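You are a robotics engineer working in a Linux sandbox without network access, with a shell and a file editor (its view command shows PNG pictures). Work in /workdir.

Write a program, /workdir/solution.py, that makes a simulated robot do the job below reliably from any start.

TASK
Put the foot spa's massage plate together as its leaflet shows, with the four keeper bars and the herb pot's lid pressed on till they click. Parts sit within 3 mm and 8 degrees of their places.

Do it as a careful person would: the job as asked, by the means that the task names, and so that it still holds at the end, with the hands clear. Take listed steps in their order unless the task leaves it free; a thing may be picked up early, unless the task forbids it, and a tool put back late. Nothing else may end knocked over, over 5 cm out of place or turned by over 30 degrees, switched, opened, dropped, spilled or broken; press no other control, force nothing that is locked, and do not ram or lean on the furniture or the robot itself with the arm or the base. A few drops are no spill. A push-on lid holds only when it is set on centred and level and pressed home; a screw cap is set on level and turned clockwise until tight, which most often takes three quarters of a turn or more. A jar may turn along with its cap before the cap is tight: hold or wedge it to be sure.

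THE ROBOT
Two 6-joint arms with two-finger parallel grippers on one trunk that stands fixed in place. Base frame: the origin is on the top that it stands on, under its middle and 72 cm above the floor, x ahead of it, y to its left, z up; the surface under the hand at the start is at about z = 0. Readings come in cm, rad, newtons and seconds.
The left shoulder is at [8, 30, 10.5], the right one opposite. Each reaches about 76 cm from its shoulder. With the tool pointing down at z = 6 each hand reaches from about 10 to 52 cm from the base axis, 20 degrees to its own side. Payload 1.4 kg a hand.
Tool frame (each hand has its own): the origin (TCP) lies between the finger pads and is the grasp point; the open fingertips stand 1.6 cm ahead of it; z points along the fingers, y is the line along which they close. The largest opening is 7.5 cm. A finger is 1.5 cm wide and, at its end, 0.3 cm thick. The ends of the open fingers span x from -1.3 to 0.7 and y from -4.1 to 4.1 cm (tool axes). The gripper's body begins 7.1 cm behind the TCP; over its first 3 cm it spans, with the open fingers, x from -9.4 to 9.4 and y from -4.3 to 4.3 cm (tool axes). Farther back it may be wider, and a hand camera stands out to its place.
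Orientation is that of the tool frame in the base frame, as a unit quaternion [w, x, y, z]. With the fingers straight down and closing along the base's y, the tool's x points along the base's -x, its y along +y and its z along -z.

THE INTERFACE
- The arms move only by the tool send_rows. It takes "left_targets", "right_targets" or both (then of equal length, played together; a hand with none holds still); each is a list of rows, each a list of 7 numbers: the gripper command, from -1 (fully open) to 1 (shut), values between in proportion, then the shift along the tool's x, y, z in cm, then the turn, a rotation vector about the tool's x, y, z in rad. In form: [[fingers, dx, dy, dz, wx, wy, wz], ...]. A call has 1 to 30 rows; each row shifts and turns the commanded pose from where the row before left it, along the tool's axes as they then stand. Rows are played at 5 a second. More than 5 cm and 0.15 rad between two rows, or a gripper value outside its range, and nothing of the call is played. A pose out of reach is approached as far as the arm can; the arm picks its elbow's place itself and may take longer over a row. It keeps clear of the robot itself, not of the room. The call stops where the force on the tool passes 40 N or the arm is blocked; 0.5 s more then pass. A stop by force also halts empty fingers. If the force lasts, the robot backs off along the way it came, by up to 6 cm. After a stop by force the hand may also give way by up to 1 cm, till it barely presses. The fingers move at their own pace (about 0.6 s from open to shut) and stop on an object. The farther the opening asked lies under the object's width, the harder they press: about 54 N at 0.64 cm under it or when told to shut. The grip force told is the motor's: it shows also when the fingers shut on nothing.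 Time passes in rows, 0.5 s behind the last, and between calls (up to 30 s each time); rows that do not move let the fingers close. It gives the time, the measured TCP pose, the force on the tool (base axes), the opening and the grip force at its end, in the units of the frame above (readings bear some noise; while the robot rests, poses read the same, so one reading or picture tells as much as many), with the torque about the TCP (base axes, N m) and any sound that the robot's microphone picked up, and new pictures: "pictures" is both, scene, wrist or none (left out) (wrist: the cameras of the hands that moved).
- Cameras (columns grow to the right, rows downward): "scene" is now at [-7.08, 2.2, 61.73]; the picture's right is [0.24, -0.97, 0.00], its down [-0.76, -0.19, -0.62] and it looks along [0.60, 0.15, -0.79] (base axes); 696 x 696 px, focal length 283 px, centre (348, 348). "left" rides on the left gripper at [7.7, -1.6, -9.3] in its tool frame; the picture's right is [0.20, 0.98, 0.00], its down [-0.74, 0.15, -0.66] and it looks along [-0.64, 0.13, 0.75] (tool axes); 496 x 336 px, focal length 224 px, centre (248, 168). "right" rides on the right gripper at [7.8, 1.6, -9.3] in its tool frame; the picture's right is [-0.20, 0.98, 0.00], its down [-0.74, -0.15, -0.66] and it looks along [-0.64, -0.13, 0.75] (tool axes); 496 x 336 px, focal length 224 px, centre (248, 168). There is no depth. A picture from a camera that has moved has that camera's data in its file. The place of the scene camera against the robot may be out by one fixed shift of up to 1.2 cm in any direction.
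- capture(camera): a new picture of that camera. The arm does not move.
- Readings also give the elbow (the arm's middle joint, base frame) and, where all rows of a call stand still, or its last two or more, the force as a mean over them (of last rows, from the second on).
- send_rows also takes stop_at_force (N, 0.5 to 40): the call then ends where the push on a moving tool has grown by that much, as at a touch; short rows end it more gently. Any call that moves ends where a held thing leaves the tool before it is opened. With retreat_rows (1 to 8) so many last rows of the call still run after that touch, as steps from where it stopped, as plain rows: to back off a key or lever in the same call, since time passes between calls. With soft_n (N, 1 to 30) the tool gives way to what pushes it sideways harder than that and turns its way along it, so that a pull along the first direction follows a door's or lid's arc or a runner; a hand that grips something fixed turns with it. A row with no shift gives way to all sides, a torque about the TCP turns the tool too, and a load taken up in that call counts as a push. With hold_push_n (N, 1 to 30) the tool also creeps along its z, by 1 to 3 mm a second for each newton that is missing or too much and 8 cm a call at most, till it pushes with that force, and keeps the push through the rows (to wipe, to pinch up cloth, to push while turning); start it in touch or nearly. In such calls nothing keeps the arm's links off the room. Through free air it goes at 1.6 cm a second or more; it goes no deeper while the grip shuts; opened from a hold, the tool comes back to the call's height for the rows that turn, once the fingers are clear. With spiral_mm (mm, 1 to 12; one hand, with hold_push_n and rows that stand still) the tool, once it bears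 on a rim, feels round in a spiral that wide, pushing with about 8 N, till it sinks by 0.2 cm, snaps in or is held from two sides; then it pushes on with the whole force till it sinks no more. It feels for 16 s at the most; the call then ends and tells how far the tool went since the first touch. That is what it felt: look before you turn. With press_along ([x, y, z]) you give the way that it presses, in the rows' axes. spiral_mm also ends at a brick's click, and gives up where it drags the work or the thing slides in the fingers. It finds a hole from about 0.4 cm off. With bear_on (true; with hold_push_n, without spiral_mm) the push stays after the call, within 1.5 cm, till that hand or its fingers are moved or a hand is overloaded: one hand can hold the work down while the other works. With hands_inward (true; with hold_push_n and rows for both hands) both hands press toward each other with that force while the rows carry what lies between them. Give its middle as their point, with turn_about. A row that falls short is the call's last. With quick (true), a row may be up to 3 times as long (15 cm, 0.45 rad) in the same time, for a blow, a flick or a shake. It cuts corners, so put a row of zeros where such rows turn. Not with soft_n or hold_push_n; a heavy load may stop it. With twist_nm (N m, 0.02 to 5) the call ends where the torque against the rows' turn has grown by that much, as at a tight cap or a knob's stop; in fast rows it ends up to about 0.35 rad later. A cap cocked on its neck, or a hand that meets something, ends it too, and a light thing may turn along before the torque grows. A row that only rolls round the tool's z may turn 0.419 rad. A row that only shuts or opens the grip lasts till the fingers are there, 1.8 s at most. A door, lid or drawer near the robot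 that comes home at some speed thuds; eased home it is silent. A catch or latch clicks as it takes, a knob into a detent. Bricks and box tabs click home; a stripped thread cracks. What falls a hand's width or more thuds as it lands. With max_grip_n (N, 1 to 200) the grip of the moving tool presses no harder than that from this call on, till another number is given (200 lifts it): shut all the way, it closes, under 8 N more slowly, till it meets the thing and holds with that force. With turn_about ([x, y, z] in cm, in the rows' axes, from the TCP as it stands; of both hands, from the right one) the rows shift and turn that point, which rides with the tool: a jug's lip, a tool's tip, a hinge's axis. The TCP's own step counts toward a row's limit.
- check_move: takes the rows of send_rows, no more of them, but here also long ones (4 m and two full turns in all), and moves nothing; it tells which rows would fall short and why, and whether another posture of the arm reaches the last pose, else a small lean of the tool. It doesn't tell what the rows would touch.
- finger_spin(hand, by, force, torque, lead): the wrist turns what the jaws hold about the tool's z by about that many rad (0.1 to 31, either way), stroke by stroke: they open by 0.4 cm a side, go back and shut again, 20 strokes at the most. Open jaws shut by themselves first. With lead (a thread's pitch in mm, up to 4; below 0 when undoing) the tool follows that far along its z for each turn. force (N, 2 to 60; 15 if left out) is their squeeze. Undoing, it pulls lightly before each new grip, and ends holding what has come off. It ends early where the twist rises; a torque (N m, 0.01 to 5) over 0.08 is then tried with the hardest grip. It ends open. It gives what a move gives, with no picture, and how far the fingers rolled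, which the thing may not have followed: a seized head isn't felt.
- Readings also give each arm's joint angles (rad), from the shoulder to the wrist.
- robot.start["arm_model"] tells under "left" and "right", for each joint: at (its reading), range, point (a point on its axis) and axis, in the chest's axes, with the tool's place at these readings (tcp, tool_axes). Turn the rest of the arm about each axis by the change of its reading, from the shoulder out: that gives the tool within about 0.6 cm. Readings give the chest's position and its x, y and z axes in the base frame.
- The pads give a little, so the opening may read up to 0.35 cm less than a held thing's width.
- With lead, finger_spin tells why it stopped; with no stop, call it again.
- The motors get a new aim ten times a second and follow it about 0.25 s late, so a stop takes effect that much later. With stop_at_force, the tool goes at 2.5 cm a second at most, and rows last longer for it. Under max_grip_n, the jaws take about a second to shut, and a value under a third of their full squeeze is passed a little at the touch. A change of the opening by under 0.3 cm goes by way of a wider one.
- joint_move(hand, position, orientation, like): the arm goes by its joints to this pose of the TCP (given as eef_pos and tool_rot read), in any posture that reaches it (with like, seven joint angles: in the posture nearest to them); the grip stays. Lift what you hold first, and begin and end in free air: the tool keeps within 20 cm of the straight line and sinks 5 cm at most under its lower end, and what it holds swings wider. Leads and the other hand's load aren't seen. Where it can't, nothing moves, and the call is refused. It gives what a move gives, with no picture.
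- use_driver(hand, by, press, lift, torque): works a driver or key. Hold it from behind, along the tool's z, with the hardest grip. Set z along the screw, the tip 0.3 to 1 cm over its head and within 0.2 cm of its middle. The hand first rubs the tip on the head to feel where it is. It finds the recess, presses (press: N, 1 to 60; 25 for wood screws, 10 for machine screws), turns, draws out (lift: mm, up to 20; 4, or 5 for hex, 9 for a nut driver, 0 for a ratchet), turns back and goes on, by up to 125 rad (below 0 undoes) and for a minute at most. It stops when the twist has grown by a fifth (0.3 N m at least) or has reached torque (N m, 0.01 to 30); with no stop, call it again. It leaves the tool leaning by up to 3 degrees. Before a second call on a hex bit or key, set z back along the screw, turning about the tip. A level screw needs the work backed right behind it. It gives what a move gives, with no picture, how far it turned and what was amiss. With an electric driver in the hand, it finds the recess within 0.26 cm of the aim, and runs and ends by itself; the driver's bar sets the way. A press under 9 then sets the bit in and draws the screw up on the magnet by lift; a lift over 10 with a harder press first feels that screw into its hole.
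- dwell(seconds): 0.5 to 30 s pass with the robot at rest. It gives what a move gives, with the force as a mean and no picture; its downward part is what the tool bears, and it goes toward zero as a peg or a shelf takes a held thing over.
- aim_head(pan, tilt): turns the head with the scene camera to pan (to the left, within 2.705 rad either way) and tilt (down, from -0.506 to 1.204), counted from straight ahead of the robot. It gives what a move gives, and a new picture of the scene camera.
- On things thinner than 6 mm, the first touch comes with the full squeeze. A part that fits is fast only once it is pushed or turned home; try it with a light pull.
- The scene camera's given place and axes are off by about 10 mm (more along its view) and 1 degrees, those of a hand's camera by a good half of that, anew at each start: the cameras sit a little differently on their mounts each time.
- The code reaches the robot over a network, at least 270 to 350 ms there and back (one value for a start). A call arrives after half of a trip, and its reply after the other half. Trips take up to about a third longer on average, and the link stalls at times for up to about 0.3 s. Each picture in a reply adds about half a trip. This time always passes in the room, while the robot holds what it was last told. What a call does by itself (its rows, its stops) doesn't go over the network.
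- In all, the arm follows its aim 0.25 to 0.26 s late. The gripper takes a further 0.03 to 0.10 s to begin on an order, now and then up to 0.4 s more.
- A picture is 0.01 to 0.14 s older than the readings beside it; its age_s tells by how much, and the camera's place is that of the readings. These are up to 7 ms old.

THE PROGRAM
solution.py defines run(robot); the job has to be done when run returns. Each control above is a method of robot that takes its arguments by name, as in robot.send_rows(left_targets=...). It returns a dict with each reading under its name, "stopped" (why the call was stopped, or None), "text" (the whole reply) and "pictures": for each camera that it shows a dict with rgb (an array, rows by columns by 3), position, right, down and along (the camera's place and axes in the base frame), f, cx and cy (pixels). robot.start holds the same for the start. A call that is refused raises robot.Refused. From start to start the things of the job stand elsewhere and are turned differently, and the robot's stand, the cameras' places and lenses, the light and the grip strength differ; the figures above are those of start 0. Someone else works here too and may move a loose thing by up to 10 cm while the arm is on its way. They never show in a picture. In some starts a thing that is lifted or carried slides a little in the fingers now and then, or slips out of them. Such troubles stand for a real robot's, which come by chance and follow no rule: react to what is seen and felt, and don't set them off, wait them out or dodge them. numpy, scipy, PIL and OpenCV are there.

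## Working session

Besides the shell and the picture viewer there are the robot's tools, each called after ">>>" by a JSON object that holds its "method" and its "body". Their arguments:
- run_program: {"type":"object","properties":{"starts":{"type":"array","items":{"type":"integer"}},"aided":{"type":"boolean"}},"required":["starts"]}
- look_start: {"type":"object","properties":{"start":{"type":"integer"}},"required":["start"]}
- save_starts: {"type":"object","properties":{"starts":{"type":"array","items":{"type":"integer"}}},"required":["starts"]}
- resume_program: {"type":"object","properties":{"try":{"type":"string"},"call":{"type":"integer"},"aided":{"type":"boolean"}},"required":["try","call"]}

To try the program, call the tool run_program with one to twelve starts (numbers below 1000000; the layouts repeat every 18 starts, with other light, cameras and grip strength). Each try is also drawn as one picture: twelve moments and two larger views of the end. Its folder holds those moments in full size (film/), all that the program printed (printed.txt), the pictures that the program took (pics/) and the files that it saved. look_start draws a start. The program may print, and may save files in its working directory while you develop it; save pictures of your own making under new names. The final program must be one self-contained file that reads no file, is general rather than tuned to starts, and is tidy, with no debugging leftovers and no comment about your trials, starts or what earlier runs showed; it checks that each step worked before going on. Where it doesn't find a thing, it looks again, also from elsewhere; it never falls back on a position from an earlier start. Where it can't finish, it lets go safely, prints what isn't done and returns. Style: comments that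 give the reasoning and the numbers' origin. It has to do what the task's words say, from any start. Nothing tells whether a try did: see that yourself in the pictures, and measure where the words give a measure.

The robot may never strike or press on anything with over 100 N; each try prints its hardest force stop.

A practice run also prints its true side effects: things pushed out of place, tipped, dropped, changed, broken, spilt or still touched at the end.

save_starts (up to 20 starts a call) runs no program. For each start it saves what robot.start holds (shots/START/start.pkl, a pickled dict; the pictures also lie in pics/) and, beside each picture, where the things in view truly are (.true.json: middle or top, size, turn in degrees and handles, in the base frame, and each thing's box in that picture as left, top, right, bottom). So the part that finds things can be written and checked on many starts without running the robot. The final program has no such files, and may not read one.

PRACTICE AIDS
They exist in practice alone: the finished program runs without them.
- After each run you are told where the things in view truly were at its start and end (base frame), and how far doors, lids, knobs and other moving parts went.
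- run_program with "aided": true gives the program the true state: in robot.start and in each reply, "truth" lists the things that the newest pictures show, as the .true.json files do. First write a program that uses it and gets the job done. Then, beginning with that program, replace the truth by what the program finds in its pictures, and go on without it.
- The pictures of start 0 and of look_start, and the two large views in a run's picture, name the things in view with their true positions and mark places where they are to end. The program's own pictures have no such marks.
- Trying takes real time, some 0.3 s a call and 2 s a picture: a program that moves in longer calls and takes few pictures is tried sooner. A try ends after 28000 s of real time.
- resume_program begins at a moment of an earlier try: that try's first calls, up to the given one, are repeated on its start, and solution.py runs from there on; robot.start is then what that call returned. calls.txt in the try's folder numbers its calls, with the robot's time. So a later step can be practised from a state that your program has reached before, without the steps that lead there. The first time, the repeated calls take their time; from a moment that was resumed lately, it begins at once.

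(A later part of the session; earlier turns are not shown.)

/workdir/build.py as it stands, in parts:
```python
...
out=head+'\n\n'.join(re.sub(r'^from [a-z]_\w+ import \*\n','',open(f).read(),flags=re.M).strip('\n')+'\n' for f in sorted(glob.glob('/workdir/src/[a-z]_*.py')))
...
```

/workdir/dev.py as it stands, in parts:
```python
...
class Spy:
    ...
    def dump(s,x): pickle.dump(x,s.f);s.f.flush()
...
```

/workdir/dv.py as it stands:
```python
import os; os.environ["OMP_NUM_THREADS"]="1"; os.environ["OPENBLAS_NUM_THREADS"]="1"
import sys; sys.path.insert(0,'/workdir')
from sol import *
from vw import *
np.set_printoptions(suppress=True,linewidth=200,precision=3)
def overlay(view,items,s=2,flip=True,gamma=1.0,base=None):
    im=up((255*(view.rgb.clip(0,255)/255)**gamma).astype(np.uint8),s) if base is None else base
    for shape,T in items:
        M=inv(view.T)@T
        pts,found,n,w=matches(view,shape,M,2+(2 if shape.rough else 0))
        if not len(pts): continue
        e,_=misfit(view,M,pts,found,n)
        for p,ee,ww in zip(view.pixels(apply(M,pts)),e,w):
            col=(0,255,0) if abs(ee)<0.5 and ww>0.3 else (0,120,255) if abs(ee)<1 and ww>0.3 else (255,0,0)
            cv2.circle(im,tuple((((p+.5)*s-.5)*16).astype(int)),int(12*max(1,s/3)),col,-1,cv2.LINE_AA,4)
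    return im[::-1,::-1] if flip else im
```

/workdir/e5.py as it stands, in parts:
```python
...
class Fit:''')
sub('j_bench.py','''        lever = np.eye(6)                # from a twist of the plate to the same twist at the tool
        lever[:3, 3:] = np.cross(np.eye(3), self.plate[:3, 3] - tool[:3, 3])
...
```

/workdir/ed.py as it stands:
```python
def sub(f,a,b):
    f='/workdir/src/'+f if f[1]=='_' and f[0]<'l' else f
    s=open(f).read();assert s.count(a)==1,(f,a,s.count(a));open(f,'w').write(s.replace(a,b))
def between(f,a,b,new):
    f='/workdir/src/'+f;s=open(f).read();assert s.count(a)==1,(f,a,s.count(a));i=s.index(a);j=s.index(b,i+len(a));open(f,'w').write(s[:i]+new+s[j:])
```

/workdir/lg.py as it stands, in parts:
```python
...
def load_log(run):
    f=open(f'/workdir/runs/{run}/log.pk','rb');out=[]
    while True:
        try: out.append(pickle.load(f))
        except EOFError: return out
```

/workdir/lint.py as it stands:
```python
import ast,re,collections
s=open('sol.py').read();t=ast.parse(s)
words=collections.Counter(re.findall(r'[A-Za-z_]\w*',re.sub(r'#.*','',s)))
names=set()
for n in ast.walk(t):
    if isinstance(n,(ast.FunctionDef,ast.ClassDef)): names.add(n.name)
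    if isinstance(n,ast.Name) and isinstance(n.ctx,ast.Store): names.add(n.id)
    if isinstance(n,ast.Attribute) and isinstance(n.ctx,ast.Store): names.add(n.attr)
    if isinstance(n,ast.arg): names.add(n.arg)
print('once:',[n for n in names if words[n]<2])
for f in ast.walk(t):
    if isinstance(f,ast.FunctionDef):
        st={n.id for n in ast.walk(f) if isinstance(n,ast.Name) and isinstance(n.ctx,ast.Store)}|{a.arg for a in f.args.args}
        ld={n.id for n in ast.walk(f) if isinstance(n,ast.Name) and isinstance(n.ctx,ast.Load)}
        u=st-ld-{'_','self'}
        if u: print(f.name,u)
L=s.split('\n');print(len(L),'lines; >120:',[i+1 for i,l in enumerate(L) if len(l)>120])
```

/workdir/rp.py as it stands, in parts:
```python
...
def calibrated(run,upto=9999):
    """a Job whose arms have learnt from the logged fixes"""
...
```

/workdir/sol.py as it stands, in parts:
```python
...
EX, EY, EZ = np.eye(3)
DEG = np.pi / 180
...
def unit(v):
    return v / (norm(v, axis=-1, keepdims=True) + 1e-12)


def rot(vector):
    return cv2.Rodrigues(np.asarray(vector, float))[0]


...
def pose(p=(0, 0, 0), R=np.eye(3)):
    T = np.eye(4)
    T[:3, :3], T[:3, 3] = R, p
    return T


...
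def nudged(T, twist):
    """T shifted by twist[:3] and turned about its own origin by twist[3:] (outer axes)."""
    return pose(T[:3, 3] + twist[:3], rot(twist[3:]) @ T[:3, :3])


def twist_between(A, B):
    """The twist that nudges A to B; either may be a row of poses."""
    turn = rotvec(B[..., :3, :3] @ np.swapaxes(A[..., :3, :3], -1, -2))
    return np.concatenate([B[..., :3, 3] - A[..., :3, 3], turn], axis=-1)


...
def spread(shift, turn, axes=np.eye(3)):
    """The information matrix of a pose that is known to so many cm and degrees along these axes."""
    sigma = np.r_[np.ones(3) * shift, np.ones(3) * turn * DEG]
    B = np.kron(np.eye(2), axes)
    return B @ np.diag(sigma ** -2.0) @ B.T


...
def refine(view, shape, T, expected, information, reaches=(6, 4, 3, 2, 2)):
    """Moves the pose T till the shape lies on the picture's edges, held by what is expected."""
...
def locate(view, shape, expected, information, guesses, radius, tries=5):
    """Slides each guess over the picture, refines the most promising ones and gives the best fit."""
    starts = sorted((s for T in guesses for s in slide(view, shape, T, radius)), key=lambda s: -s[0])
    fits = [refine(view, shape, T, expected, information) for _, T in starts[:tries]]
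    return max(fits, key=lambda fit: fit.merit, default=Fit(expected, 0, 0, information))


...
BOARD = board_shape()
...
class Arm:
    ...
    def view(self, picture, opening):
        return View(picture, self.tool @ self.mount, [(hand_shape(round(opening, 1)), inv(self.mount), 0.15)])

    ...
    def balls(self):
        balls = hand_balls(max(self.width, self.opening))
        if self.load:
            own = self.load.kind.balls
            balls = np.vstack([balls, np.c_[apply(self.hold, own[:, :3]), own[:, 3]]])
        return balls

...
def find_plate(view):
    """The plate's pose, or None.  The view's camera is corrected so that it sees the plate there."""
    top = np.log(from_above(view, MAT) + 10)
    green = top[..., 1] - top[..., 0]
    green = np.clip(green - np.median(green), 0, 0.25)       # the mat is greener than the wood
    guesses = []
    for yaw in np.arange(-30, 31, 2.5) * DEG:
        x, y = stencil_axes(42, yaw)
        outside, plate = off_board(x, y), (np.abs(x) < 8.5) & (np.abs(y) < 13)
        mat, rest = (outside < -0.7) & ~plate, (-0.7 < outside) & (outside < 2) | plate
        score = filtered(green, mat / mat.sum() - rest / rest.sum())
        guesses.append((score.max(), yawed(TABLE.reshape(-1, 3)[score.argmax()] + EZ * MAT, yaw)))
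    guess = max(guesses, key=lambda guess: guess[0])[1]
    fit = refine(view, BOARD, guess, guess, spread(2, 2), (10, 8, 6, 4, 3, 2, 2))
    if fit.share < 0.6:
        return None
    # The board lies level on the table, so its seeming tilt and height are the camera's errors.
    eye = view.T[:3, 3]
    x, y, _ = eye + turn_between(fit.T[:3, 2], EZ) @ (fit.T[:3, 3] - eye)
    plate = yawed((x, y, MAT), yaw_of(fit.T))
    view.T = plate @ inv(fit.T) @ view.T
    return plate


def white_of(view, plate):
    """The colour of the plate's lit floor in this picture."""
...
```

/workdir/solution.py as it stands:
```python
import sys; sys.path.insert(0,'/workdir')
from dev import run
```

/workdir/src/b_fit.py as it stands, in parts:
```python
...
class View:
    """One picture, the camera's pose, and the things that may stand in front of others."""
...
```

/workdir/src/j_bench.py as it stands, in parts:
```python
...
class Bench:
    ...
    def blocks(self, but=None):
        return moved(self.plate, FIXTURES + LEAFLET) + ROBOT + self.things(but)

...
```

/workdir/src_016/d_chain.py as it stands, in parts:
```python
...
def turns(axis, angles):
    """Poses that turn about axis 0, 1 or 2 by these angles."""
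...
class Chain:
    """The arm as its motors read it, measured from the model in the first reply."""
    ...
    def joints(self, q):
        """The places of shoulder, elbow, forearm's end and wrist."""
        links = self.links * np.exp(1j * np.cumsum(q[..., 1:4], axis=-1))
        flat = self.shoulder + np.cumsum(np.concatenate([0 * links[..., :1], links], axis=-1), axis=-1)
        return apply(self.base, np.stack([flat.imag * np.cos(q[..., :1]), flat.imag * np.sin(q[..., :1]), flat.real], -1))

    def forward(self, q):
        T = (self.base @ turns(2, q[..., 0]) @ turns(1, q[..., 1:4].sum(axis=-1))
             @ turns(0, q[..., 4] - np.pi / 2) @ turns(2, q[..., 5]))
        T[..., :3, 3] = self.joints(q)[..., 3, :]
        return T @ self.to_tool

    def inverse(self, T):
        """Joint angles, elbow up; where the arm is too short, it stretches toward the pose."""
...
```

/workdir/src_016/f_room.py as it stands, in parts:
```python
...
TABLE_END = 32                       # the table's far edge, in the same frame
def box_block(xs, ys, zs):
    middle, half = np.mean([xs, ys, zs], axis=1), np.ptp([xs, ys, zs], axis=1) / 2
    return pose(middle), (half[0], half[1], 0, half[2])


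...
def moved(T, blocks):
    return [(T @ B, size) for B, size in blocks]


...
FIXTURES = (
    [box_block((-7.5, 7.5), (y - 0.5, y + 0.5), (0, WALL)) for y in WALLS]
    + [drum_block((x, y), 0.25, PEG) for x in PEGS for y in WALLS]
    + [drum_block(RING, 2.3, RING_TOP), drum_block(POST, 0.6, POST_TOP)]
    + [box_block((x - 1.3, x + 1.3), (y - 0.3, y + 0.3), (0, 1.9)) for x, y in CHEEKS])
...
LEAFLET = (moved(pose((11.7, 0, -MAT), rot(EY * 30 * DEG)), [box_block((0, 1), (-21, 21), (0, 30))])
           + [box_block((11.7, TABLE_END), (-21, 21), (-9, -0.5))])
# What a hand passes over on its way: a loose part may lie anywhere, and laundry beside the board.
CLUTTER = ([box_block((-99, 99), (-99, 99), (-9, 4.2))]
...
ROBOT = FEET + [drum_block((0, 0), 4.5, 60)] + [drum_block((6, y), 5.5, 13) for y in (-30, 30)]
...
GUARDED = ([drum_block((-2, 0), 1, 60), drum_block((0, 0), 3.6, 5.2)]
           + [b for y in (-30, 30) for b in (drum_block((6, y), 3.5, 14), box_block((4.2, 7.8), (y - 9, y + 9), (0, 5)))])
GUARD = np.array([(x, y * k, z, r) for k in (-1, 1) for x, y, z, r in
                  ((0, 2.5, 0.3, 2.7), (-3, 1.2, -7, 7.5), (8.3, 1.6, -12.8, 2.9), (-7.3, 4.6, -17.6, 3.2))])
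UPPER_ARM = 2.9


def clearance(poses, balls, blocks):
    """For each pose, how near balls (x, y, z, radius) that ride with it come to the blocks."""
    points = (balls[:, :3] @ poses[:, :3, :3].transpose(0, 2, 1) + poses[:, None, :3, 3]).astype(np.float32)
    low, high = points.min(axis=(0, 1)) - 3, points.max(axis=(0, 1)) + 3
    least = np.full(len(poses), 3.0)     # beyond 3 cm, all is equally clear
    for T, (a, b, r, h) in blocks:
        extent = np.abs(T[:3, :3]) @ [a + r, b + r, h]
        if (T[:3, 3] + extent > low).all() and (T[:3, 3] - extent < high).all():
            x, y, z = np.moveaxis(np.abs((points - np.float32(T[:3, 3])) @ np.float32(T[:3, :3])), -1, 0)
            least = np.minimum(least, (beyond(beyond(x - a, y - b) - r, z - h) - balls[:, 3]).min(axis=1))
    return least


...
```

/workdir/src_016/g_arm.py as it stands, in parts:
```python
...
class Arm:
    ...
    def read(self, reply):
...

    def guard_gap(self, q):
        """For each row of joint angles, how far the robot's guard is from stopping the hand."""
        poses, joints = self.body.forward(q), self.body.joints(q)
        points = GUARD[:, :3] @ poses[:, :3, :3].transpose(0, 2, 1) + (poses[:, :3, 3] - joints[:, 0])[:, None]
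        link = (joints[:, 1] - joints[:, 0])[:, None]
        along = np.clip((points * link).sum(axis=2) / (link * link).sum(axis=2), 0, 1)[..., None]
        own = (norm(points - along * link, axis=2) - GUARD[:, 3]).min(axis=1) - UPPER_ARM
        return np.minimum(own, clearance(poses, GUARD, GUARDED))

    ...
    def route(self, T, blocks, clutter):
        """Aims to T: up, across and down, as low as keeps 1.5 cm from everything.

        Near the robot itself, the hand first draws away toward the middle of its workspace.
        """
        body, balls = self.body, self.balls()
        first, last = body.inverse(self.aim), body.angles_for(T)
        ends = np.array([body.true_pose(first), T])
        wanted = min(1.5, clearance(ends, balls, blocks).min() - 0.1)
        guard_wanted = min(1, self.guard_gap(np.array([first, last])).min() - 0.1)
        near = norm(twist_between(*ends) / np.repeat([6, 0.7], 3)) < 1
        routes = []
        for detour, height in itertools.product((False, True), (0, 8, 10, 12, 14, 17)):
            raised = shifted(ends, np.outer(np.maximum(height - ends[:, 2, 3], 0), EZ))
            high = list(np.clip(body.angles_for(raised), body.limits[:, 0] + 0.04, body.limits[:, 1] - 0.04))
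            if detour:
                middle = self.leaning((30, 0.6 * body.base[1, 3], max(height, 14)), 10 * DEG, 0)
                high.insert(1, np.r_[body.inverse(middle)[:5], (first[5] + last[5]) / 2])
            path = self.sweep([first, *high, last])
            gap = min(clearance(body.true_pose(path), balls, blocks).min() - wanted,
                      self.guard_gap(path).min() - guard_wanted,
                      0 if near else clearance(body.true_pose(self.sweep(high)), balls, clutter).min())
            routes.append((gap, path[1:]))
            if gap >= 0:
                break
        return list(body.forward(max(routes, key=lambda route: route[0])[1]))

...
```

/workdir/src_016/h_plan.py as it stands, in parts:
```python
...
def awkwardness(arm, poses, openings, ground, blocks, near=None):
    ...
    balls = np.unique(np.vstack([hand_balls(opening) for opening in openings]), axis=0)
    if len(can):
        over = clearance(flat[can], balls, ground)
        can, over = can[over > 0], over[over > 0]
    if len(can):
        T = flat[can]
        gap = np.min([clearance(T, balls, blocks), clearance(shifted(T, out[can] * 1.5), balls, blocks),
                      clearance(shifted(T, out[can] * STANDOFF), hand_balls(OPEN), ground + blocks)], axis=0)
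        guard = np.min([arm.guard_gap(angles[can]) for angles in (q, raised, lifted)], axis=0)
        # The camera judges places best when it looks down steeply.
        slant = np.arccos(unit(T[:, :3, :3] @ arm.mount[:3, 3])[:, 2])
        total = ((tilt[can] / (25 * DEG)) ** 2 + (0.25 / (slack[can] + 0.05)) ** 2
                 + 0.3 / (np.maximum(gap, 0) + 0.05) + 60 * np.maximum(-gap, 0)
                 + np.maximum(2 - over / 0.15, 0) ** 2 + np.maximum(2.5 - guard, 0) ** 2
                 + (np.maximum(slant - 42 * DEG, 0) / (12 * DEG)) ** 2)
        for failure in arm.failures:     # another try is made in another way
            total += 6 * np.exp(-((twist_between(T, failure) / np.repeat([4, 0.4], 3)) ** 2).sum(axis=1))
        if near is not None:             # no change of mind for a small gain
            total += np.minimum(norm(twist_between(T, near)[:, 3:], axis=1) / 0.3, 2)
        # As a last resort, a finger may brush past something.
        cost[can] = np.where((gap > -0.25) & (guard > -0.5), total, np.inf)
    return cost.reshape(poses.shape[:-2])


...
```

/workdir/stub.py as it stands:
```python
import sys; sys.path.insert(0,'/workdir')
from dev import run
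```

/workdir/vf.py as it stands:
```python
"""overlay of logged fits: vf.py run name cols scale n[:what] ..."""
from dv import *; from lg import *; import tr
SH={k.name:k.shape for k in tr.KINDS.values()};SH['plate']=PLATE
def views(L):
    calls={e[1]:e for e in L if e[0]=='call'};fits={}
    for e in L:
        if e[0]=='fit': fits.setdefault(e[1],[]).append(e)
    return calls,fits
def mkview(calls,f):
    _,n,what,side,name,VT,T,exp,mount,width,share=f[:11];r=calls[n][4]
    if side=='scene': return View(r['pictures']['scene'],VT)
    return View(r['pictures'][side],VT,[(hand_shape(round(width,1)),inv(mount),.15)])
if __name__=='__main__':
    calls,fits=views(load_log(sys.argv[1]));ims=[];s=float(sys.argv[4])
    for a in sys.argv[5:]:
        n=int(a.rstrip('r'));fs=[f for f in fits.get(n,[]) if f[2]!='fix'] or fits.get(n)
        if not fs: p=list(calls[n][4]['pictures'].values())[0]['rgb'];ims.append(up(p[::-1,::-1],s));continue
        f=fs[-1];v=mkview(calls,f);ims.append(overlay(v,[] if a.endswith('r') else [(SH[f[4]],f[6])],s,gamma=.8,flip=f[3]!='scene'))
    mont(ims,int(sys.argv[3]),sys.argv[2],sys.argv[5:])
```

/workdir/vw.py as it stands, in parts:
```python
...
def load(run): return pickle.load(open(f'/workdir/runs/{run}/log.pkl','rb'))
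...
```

View /workdir/v/a.png

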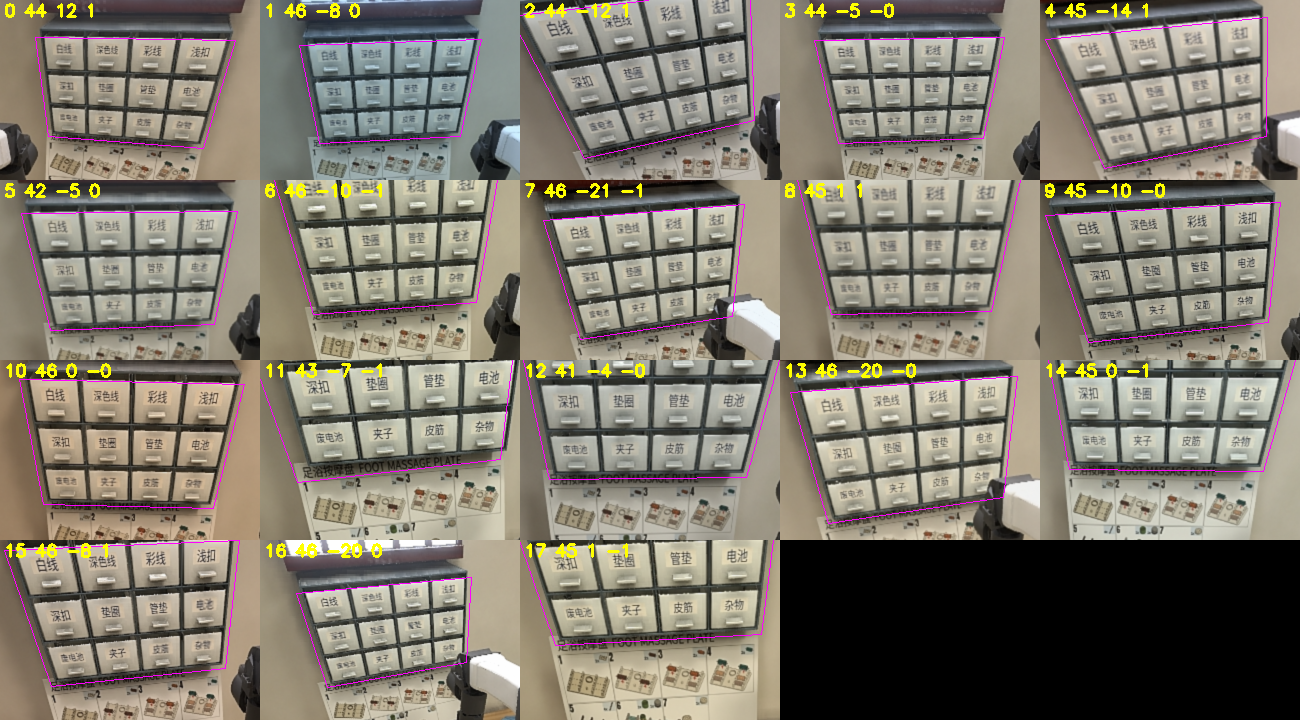

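```bash
cd /workdir && python3 - <<'E'
from ed import *
sub('d_chain.py','''    def forward(self, q):
        T = (self.base @ turns(2, q[..., 0]) @ turns(1, q[..., 1:4].sum(axis=-1))
             @ turns(0, q[..., 4] - np.pi / 2) @ turns(2, q[..., 5]))
        T[..., :3, 3] = self.joints(q)[..., 3, :]
        return T @ self.to_tool
''','''    def wrist(self, q):
        """The pose of the wrist's housing, which the last two joints do not turn."""
        T = self.base @ turns(2, q[..., 0]) @ turns(1, q[..., 1:4].sum(axis=-1))
        T[..., :3, 3] = self.joints(q)[..., 3, :]
        return T

    def forward(self, q):
        return self.wrist(q) @ turns(0, q[..., 4] - np.pi / 2) @ turns(2, q[..., 5]) @ self.to_tool
''')
sub('f_room.py','''# What a hand passes over''','''# A cabinet of small drawers hangs above it, at the height of a wrist; its handles stand out by 2 cm.
CABINET = [box_block((20, TABLE_END), (-22, 20), (25, 48))]
# What a hand passes over''')
sub('f_room.py','''UPPER_ARM = 2.9
''','''UPPER_ARM = 2.9
WRIST = np.array([(-7, 0, 0, 4.3), (0, 0, -7.4, 4.3)])       # balls round the wrist's two motors
''')
sub('g_arm.py','''    def guard_gap(self, q):
        """For each row of joint angles, how far the robot's guard is from stopping the hand."""
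''','''    def leeway(self, q, blocks):
        """For each row of joint angles, how far the wrist is from the blocks, and the guard from stopping the hand."""
''')
sub('g_arm.py','''        return np.minimum(own, clearance(poses, GUARD, GUARDED))''','''        return np.min([own, clearance(poses, GUARD, GUARDED), clearance(self.body.wrist(q), WRIST, blocks)], axis=0)''')
sub('g_arm.py','''        guard_wanted = min(1, self.guard_gap(np.array([first, last])).min() - 0.1)''','''        leeway_wanted = min(1.5, self.leeway(np.array([first, last]), blocks).min() - 0.1)''')
sub('g_arm.py','''self.guard_gap(path).min() - guard_wanted,''','''self.leeway(path, blocks).min() - leeway_wanted,''')
sub('h_plan.py','''        guard = np.min([arm.guard_gap(angles[can]) for angles''','''        leeway = np.min([arm.leeway(angles[can], blocks) for angles''')
sub('h_plan.py','np.maximum(2.5 - guard, 0)','np.maximum(2.5 - leeway, 0)')
sub('h_plan.py','(guard > -0.5)','(leeway > -0.5)')
sub('j_bench.py','moved(self.plate, FIXTURES + LEAFLET)','moved(self.plate, FIXTURES + LEAFLET + CABINET)')
E
sed -i 's/leeway_wanted = min(1.5,/leeway_wanted = min(1,/' src/g_arm.py
python3 build.py; grep -n "guard_gap" *.py src/*.py | grep -v "^sol\|^old" | head; cat > t7.py <<'E'
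from rp import *
import sys
J,calls,fits=calibrated('018_start48',341);arm=J.arms[1];b=J.bench
for n in (336,338,341,342,344):
    arm.read(calls[n][4]);print(n,clearance(arm.body.wrist(arm.q[None]),WRIST,moved(b.plate,CABINET)),arm.leeway(arm.q[None],b.blocks()))
arm.read(calls[341][4]);arm.aim=arm.reading
aims=np.array(arm.route(arm.park,b.ground+b.blocks(),b.clutter));q=arm.body.inverse(aims);print(len(q),arm.leeway(q,b.blocks()).round(1),aims[::4,:3,3].round())
# how often do logged paths come near?
for run in ('018_start44','018_start45','018_start46','018_start47','018_start48','014_start12','014_start0','012_start5'):
    L=load_log(run);st=L[0][1];sc=next(e for e in L if e[0]=='call' and e[2]=='aim_head');P=find_plate(View(sc[4]['pictures']['scene']))
    if P is None: continue
    b=Bench(P);B={s:Chain(st,s) for s in('left','right')};last=st;out=[];o2=[]
    for e in L:
        if e[0]=='call' and e[2]=='send_rows':
            for s in B:
                if s+'_targets' in e[3]:
                    w,x,y,z=last[s+'_tool_rot'];T=pose(last[s+'_eef_pos'],Rotation.from_quat([x,y,z,w]).as_matrix());Ts=[]
                    for row in e[3][s+'_targets']: T=T@pose(row[1:4],rot(np.array(row[4:])));Ts.append(T)
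                    W=B[s].wrist(B[s].inverse(np.array(Ts)));out.append((clearance(W,WRIST,moved(P,CABINET)).min(),e[1]));o2.append((clearance(W,WRIST,ROBOT+moved(P,LEAFLET)).min(),e[1]))
            last=e[4]
    print(run,[(round(float(a),1),n) for a,n in sorted(out)[:5]],[(round(float(a),1),n) for a,n in sorted(o2)[:3]])
E
python3 t7.py
```

```text
mock.py:29:                if arm.guard_gap(q[None])[0]<-.3: dev.say('   GUARD',d,dev.at(s.T[d]),arm.guard_gap(q[None])[0].round(1))
t_plan.py:8:    return dict(slack=np.minimum(arm.body.slack(q),arm.body.slack(raised)),ground=clearance(flat,b,ground),gap=np.min([clearance(shifted(flat,out*d),b,blocks) for d in(0,1.5)],axis=0),guard=np.minimum(arm.guard_gap(q),arm.guard_gap(raised)),tilt=np.arccos(np.clip(-flat[:,2,2],-1,1))/DEG)
336 [3.] [3.]
338 [3.] [3.]
341 [3.] [3.]
342 [-1.398] [-1.398]
344 [-1.544] [-1.544]
30 [3. 3. 3. 3. 3. 3. 3. 3. 3. 3. 3. 3. 3. 3. 3. 3. 3. 3. 3. 3. 3. 3. 3. 3. 3. 3. 3. 3. 3. 3.] [[ 48.  -0.  11.]
 [ 42.  -7.  14.]
 [ 34. -14.  15.]
 [ 31. -20.  14.]
 [ 33. -31.  14.]
 [ 30. -41.  14.]
 [ 23. -50.  14.]
 [ 16. -54.  14.]]
018_start44 [(3.0, 1), (3.0, 1), (3.0, 5), (3.0, 6), (3.0, 7)] [(3.0, 1), (3.0, 1), (3.0, 5)]
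018_start45 [(3.0, 1), (3.0, 1), (3.0, 5), (3.0, 6), (3.0, 7)] [(3.0, 1), (3.0, 1), (3.0, 5)]
018_start46 [(3.0, 1), (3.0, 1), (3.0, 5), (3.0, 6), (3.0, 7)] [(3.0, 1), (3.0, 1), (3.0, 5)]
018_start48 [(-1.8, 342), (-1.7, 345), (-1.4, 343), (-1.4, 344), (3.0, 1)] [(3.0, 1), (3.0, 1), (3.0, 5)]
014_start12 [(3.0, 1), (3.0, 1), (3.0, 5), (3.0, 6), (3.0, 7)] [(-0.7, 292), (-0.7, 293), (-0.6, 296)]
014_start0 [(-2.7, 370), (3.0, 1), (3.0, 1), (3.0, 5), (3.0, 6)] [(3.0, 1), (3.0, 1), (3.0, 5)]
012_start5 [(3.0, 1), (3.0, 1), (3.0, 5), (3.0, 6), (3.0, 7)] [(3.0, 1), (3.0, 1), (3.0, 5)]
```

```bash
cd /workdir && python3 - <<'E'
from ed import *
sub('f_room.py','''    low, high = points.min(axis=(0, 1)) - 3, points.max(axis=(0, 1)) + 3
    least = np.full(len(poses), 3.0)     # beyond 3 cm, all is equally clear
''','''    least = np.full(len(poses), 3.0)     # beyond 3 cm, all is equally clear
    low, high = (points.min(axis=0) - balls[:, 3:]).min(axis=0) - 3, (points.max(axis=0) + balls[:, 3:]).max(axis=0) + 3
''')
sub('f_room.py','box_block((20, TABLE_END), (-22, 20), (25, 48))','box_block((19.5, TABLE_END), (-22, 20), (25.5, 48))')
E
python3 build.py; sed -i 's/arm.guard_gap(q\[None\])/arm.leeway(q[None],[])/g' mock.py; python3 t7.py; bash nt.sh 014_start12 283 300
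```

```text
336 [3.] [3.]
338 [1.797] [1.797]
341 [1.501] [1.501]
342 [-1.898] [-1.898]
344 [-2.044] [-2.044]
30 [1.5 2.5 3.  3.  3.  3.  3.  3.  3.  3.  3.  3.  3.  3.  3.  3.  3.  3.  3.  3.  3.  3.  3.  3.  3.  3.  3.  3.  3.  3. ] [[ 48.  -0.  11.]
 [ 42.  -7.  14.]
 [ 34. -14.  15.]
 [ 31. -20.  14.]
 [ 33. -31.  14.]
 [ 30. -41.  14.]
 [ 23. -50.  14.]
 [ 16. -54.  14.]]
018_start44 [(3.0, 1), (3.0, 1), (3.0, 5), (3.0, 6), (3.0, 7)] [(3.0, 1), (3.0, 1), (3.0, 5)]
018_start45 [(2.3, 341), (2.4, 300), (2.5, 297), (2.6, 298), (2.8, 14)] [(3.0, 1), (3.0, 1), (3.0, 5)]
018_start46 [(3.0, 1), (3.0, 1), (3.0, 5), (3.0, 6), (3.0, 7)] [(3.0, 1), (3.0, 1), (3.0, 5)]
018_start48 [(-2.3, 342), (-2.2, 345), (-1.9, 343), (-1.9, 344), (-0.7, 332)] [(3.0, 1), (3.0, 1), (3.0, 5)]
014_start12 [(1.6, 359), (1.7, 410), (1.9, 150), (1.9, 373), (2.3, 161)] [(-0.7, 292), (-0.7, 293), (-0.6, 296)]
014_start0 [(-3.1, 370), (1.5, 19), (1.6, 18), (1.9, 13), (2.0, 15)] [(1.0, 297), (1.1, 326), (1.2, 340)]
012_start5 [(3.0, 1), (3.0, 1), (3.0, 5), (3.0, 6), (3.0, 7)] [(3.0, 1), (3.0, 1), (3.0, 5)]
   284 fix l 0.00/0 NO
  284 spot | missing keeper bar
   288 fix r 0.00/0 NO
  288 spot | missing keeper bar
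   293 fix l 0.77/83 (0.1 0.2 -0.8 | 0.2 0.1 0.0)
  293 spot | missing keeper bar
    [294 t787.2] right hand would fall short: row 14, 15, 16, 17, 18, 19, 20, 21, 22 (row 14: the arm would meet the other arm; short by 1.4 cm and 0.07 rad; no clear pos
   299 fix r 0.00/0 NO
  299 spot | missing keeper bar
```

```bash
cd /workdir && sed -n '/^def refine/,$p' src/b_fit.py; cat > t8.py <<'E'
from vf import *
import glob
out=[]
for p in sorted(glob.glob('runs/01[0-9]*/log.pk')):
    run=p.split('/')[1];f=open(p,'rb');n=0
    try:
        while n<8:
            e=pickle.load(f);n+=1
            if e[0]=='call' and e[2]=='aim_head': out.append((run,e[1],e[4]['pictures']['scene'],e[4].get('truth')))
    except EOFError: pass
print(len(out));pickle.dump(out,open('heads.pk','wb'))
E
python3 t8.py; ls runs/016_start36/pics | head -5
```

```text
def refine(view, shape, T, expected, information, reaches=(6, 4, 3, 2, 2)):
    """Moves the pose T till the shape lies on the picture's edges, held by what is expected."""
    to_camera = inv(view.T)
    B = np.kron(np.eye(2), to_camera[:3, :3])
    share, count, H = 0, 0, information
    stray = view.f * shape.rough / norm(T[:3, 3] - view.T[:3, 3])
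    for reach in reaches:
        points, found, normal, weight = matches(view, shape, to_camera @ T, reach + round(stray))
        if len(points) < 8:
            return Fit(T, 0, 0, information)
        for _ in range(3):
            error, rate = misfit(view, to_camera @ T, points, found, normal)
            rate = rate @ B
            w = weight / (1 + (error / (0.3 * reach + stray)) ** 2) ** 2 / (1 + stray)
            H = rate.T @ (w[:, None] * rate) + information
            pull = information @ twist_between(T, expected) - rate.T @ (w * error)
            T = nudged(T, np.linalg.solve(H, pull))
        count = len(points)
        share = np.mean(np.minimum(weight, 1) * (np.abs(error) < 1 + 0.5 * stray))
    return Fit(T, share, count, H)


def edge_maps(view, shape):
    """Edge strength for 16 directions of brightening, softened so that a near miss still scores."""
    key = ("edges", shape.filter)
    if key not in view.cache:
        log = np.log(view.image(shape) + 20)
        gx, gy = (cv2.Sobel(log, cv2.CV_32F, *d) / 8 for d in ((1, 0), (0, 1)))
        maps, channels = np.zeros((16,) + log.shape[:2], np.float32), np.ones((1, 3))
        for k in range(8):
            cos, sin = np.float32([np.cos(k * np.pi / 8), np.sin(k * np.pi / 8)])
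            across, along = gx * cos + gy * sin, gy * cos - gx * sin
            clean = np.clip(np.sqrt(cv2.transform(across ** 2, channels))
                            - 1.5 * np.sqrt(cv2.transform(along ** 2, channels)), 0, 0.08)
            rising = cv2.transform(across, channels) > 0
            for j, part in ((k, clean * rising), (k + 8, clean * ~rising)):
                maps[j] = cv2.GaussianBlur(cv2.dilate(part, np.ones((2, 2))), (0, 0), 1.2)
        maps[:, [0, -1]] = maps[:, :, [0, -1]] = 0     # this border stands for all that lies beyond it
        view.cache[key] = maps
    return view.cache[key]


def slide(view, shape, T, radius, keep=2):
    """The best (score, pose) pairs for the shape when it is slid across the picture."""
    M = inv(view.T) @ T
    rows, uv, normal, signed = view.outline(shape, M)
    if len(rows) < 8:
        return []
    maps = edge_maps(view, shape)
    bins = np.round(np.arctan2(normal[:, 1], normal[:, 0]) * 8 / np.pi).astype(int)
    score = np.zeros((2 * radius + 1,) * 2, np.float32)
    for b, sure, at in zip(bins, signed, uv.round()):
        for j in (b,) if sure else (b, b + 8):
            score += cv2.getRectSubPix(maps[j % 16], score.shape, tuple(at))
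    peaks = np.argwhere(score == cv2.dilate(score, np.ones((7, 7))))
    middle = uv.mean(axis=0) - view.centre
    out = []
    for v, u in peaks[np.argsort(-score[tuple(peaks.T)])[:keep]]:
        turn = turn_between(np.r_[middle, view.f], np.r_[middle + [u - radius, v - radius], view.f])
        out.append((score[v, u] / len(rows), view.T @ pose(R=turn) @ M))
    return out


def locate(view, shape, expected, information, guesses, radius, tries=5):
    """Slides each guess over the picture, refines the most promising ones and gives the best fit."""
    starts = sorted((s for T in guesses for s in slide(view, shape, T, radius)), key=lambda s: -s[0])
    fits = [refine(view, shape, T, expected, information) for _, T in starts[:tries]]
    return max(fits, key=lambda fit: fit.merit, default=Fit(expected, 0, 0, information))
53
000_left.json
000_left.png
000_right.json
000_right.png
000_scene.json
```

```bash
cd /workdir && cat > t9.py <<'E'
from vf import *
import sol,time,json,glob
H=pickle.load(open('heads.pk','rb'))
for run,n,pic,truth in H:
    v=View(pic);o=sol.refine;R=[]
    def rf(*a,**k): R.append((a,o(*a,**k)));return R[-1][1]
    sol.refine=rf;P=find_plate(v);sol.refine=o
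    guess=R[0][0][2];f0=R[0][1];v=View(pic);t=time.process_time()
    eye=v.T[:3,3];ray=unit(guess[:3,3]-eye)
    gs=[pose(ray*d)@nudged(guess,np.r_[0,0,0,0,0,y*DEG]) for d in(-3,-1.5,0,1.5,3) for y in(-1.5,0,1.5)]
    f1=locate(v,BOARD,guess,spread(2,2),gs,14,6);t=time.process_time()-t
    tp=[x['centre'] for x in truth or [] if x['name']=='massage plate']
    print(run,n,f'{f0.share:.2f} {f1.share:.2f}',(twist_between(f0.T,f1.T)*[10,10,10,57,57,57]).round(0),(f1.T[:2,3]-tp[0][:2]).round(1) if tp else '',f'{t:.1f}s') if abs(f0.share-f1.share)>.02 or f1.share<.78 else None
E
python3 t9.py
```

```text
014_start11 2 0.63 0.79 [-11.  14.  22.   0.  -0.   0.]  0.4s
018_start45 2 0.66 0.86 [-15. -11.  27.   1.   1.   0.]  0.4s
018_start47 2 0.53 0.79 [-10.  -4.  13.  -0.   2.  -0.]  0.4s
018_start47 3 0.68 0.79 [-18.  -8.  25.   0.   4.   0.]  0.4s
```

```bash
cd /workdir && python3 - <<'E'
from ed import *
sub('i_survey.py','''    fit = refine(view, BOARD, guess, guess, spread(2, 2), (10, 8, 6, 4, 3, 2, 2))
    if fit.share < 0.6:
        return None
    # The board lies level on the table, so its seeming tilt and height are the camera's errors.
    eye = view.T[:3, 3]
''','''    eye = view.T[:3, 3]
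    guesses = [nudged(guess, np.r_[unit(guess[:3, 3] - eye) * depth, EZ * yaw * DEG])
               for depth in (-3, -1.5, 0, 1.5, 3) for yaw in (-1.5, 0, 1.5)]
    fit = locate(view, BOARD, guess, spread(2, 2), guesses, 14, 8)
    if fit.share < 0.6:
        return None
    # The board lies level on the table, so its seeming tilt and height are the camera's errors.
''')
E
python3 build.py; cat > t9.py <<'E'
from vf import *
import sol,time,json,glob
H=pickle.load(open('heads.pk','rb'))
for run in sorted(glob.glob('runs/016*')):
    for j in sorted(glob.glob(run+'/pics/00[1-3]_scene.json'))[:1]:
        d=json.load(open(j));d['rgb']=np.array(Image.open(j[:-4]+'png').convert('RGB'));H.append((run,0,d,None))
S=[]
for run,n,pic,truth in H:
    o=sol.locate;R=[]
    def rf(*a,**k): R.append(o(*a,**k));return R[-1]
    sol.locate=rf
    try: P=find_plate(View(pic))
    except KeyError as e: print(run,list(pic));sol.locate=o;continue
    sol.locate=o;S.append(R[0].share)
print(np.sort(S).round(2))
E
python3 t9.py; python3 lint.py | tail -25
```

```text
once: ['run']
2148 lines; >120: [635, 765, 858, 1342, 1344, 1440, 1461, 1469, 1481, 1482, 1549, 2017, 2031, 2079, 2137]Traceback (most recent call last):
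  File "/workdir/t9.py", line 6, in <module>
    d=json.load(open(j));d['rgb']=np.array(Image.open(j[:-4]+'png').convert('RGB'));H.append((run,0,d,None))
                                           ^^^^^
NameError: name 'Image' is not defined
```

```bash
cd /workdir && sed -i '1a from PIL import Image' t9.py && python3 t9.py; cat mk.sh; (time bash mk.sh 0 12) 2>&1 | tail -30
```

```text
[0.79 0.79 0.79 0.8  0.81 0.81 0.82 0.83 0.84 0.84 0.84 0.84 0.84 0.85 0.85 0.85 0.85 0.85 0.85 0.85 0.85 0.85 0.85 0.85 0.85 0.85 0.85 0.86 0.86 0.86 0.86 0.86 0.86 0.86 0.86 0.86 0.86 0.87 0.87
 0.87 0.87 0.87 0.87 0.87 0.87 0.87 0.87 0.88 0.88 0.88 0.88 0.88 0.88 0.88 0.89 0.89 0.89 0.89 0.9 ]
cd /workdir
for n in "$@"; do echo $n; done | xargs -P2 -n1 sh -c 'python3 mock.py $0 > /tmp/mock_$0.out 2>&1'
for n in "$@"; do echo $(cat /tmp/mock_$n.out | cut -c1-100 | uniq -s5 | sed 's/done: all parts.*/DONE/'); grep -E -B1 'SET_DOWN' /tmp/mock/$n/notes.txt >/dev/null; awk '/TAKE/{last=$0} /SET_DOWN/{print "    STAGE " last} /GUARD|REACH/{if(c++<3)print} /tilt [3-6][0-9] /{print "   " substr($0,1,100)}' /tmp/mock/$n/notes.txt; done
--- 0 13 [289] DONE cpu 113 sim 656 calls 289
    STAGE 188 t425 TAKE keeper bar left [16.0 27.6 0.6] tilt 0 pitch 0 side 0 roll -37 gap 1.2 at 6.0
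   243 t553 TAKE pumice disc left [66.7 36.8 1.7] tilt 49 pitch 36 side 35 roll 38 gap 1.2 
    STAGE 243 t553 TAKE pumice disc left [66.7 36.8 1.7] tilt 49 pitch 36 side 35 roll 38 gap 1.2 
--- 12 13 [251] DONE cpu 83 sim 545 calls 251

real	1m53.727s
user	3m15.248s
sys	0m0.445s
```

```bash
cd /workdir && cp stub.py solution.py
```

```text
(no output)
```

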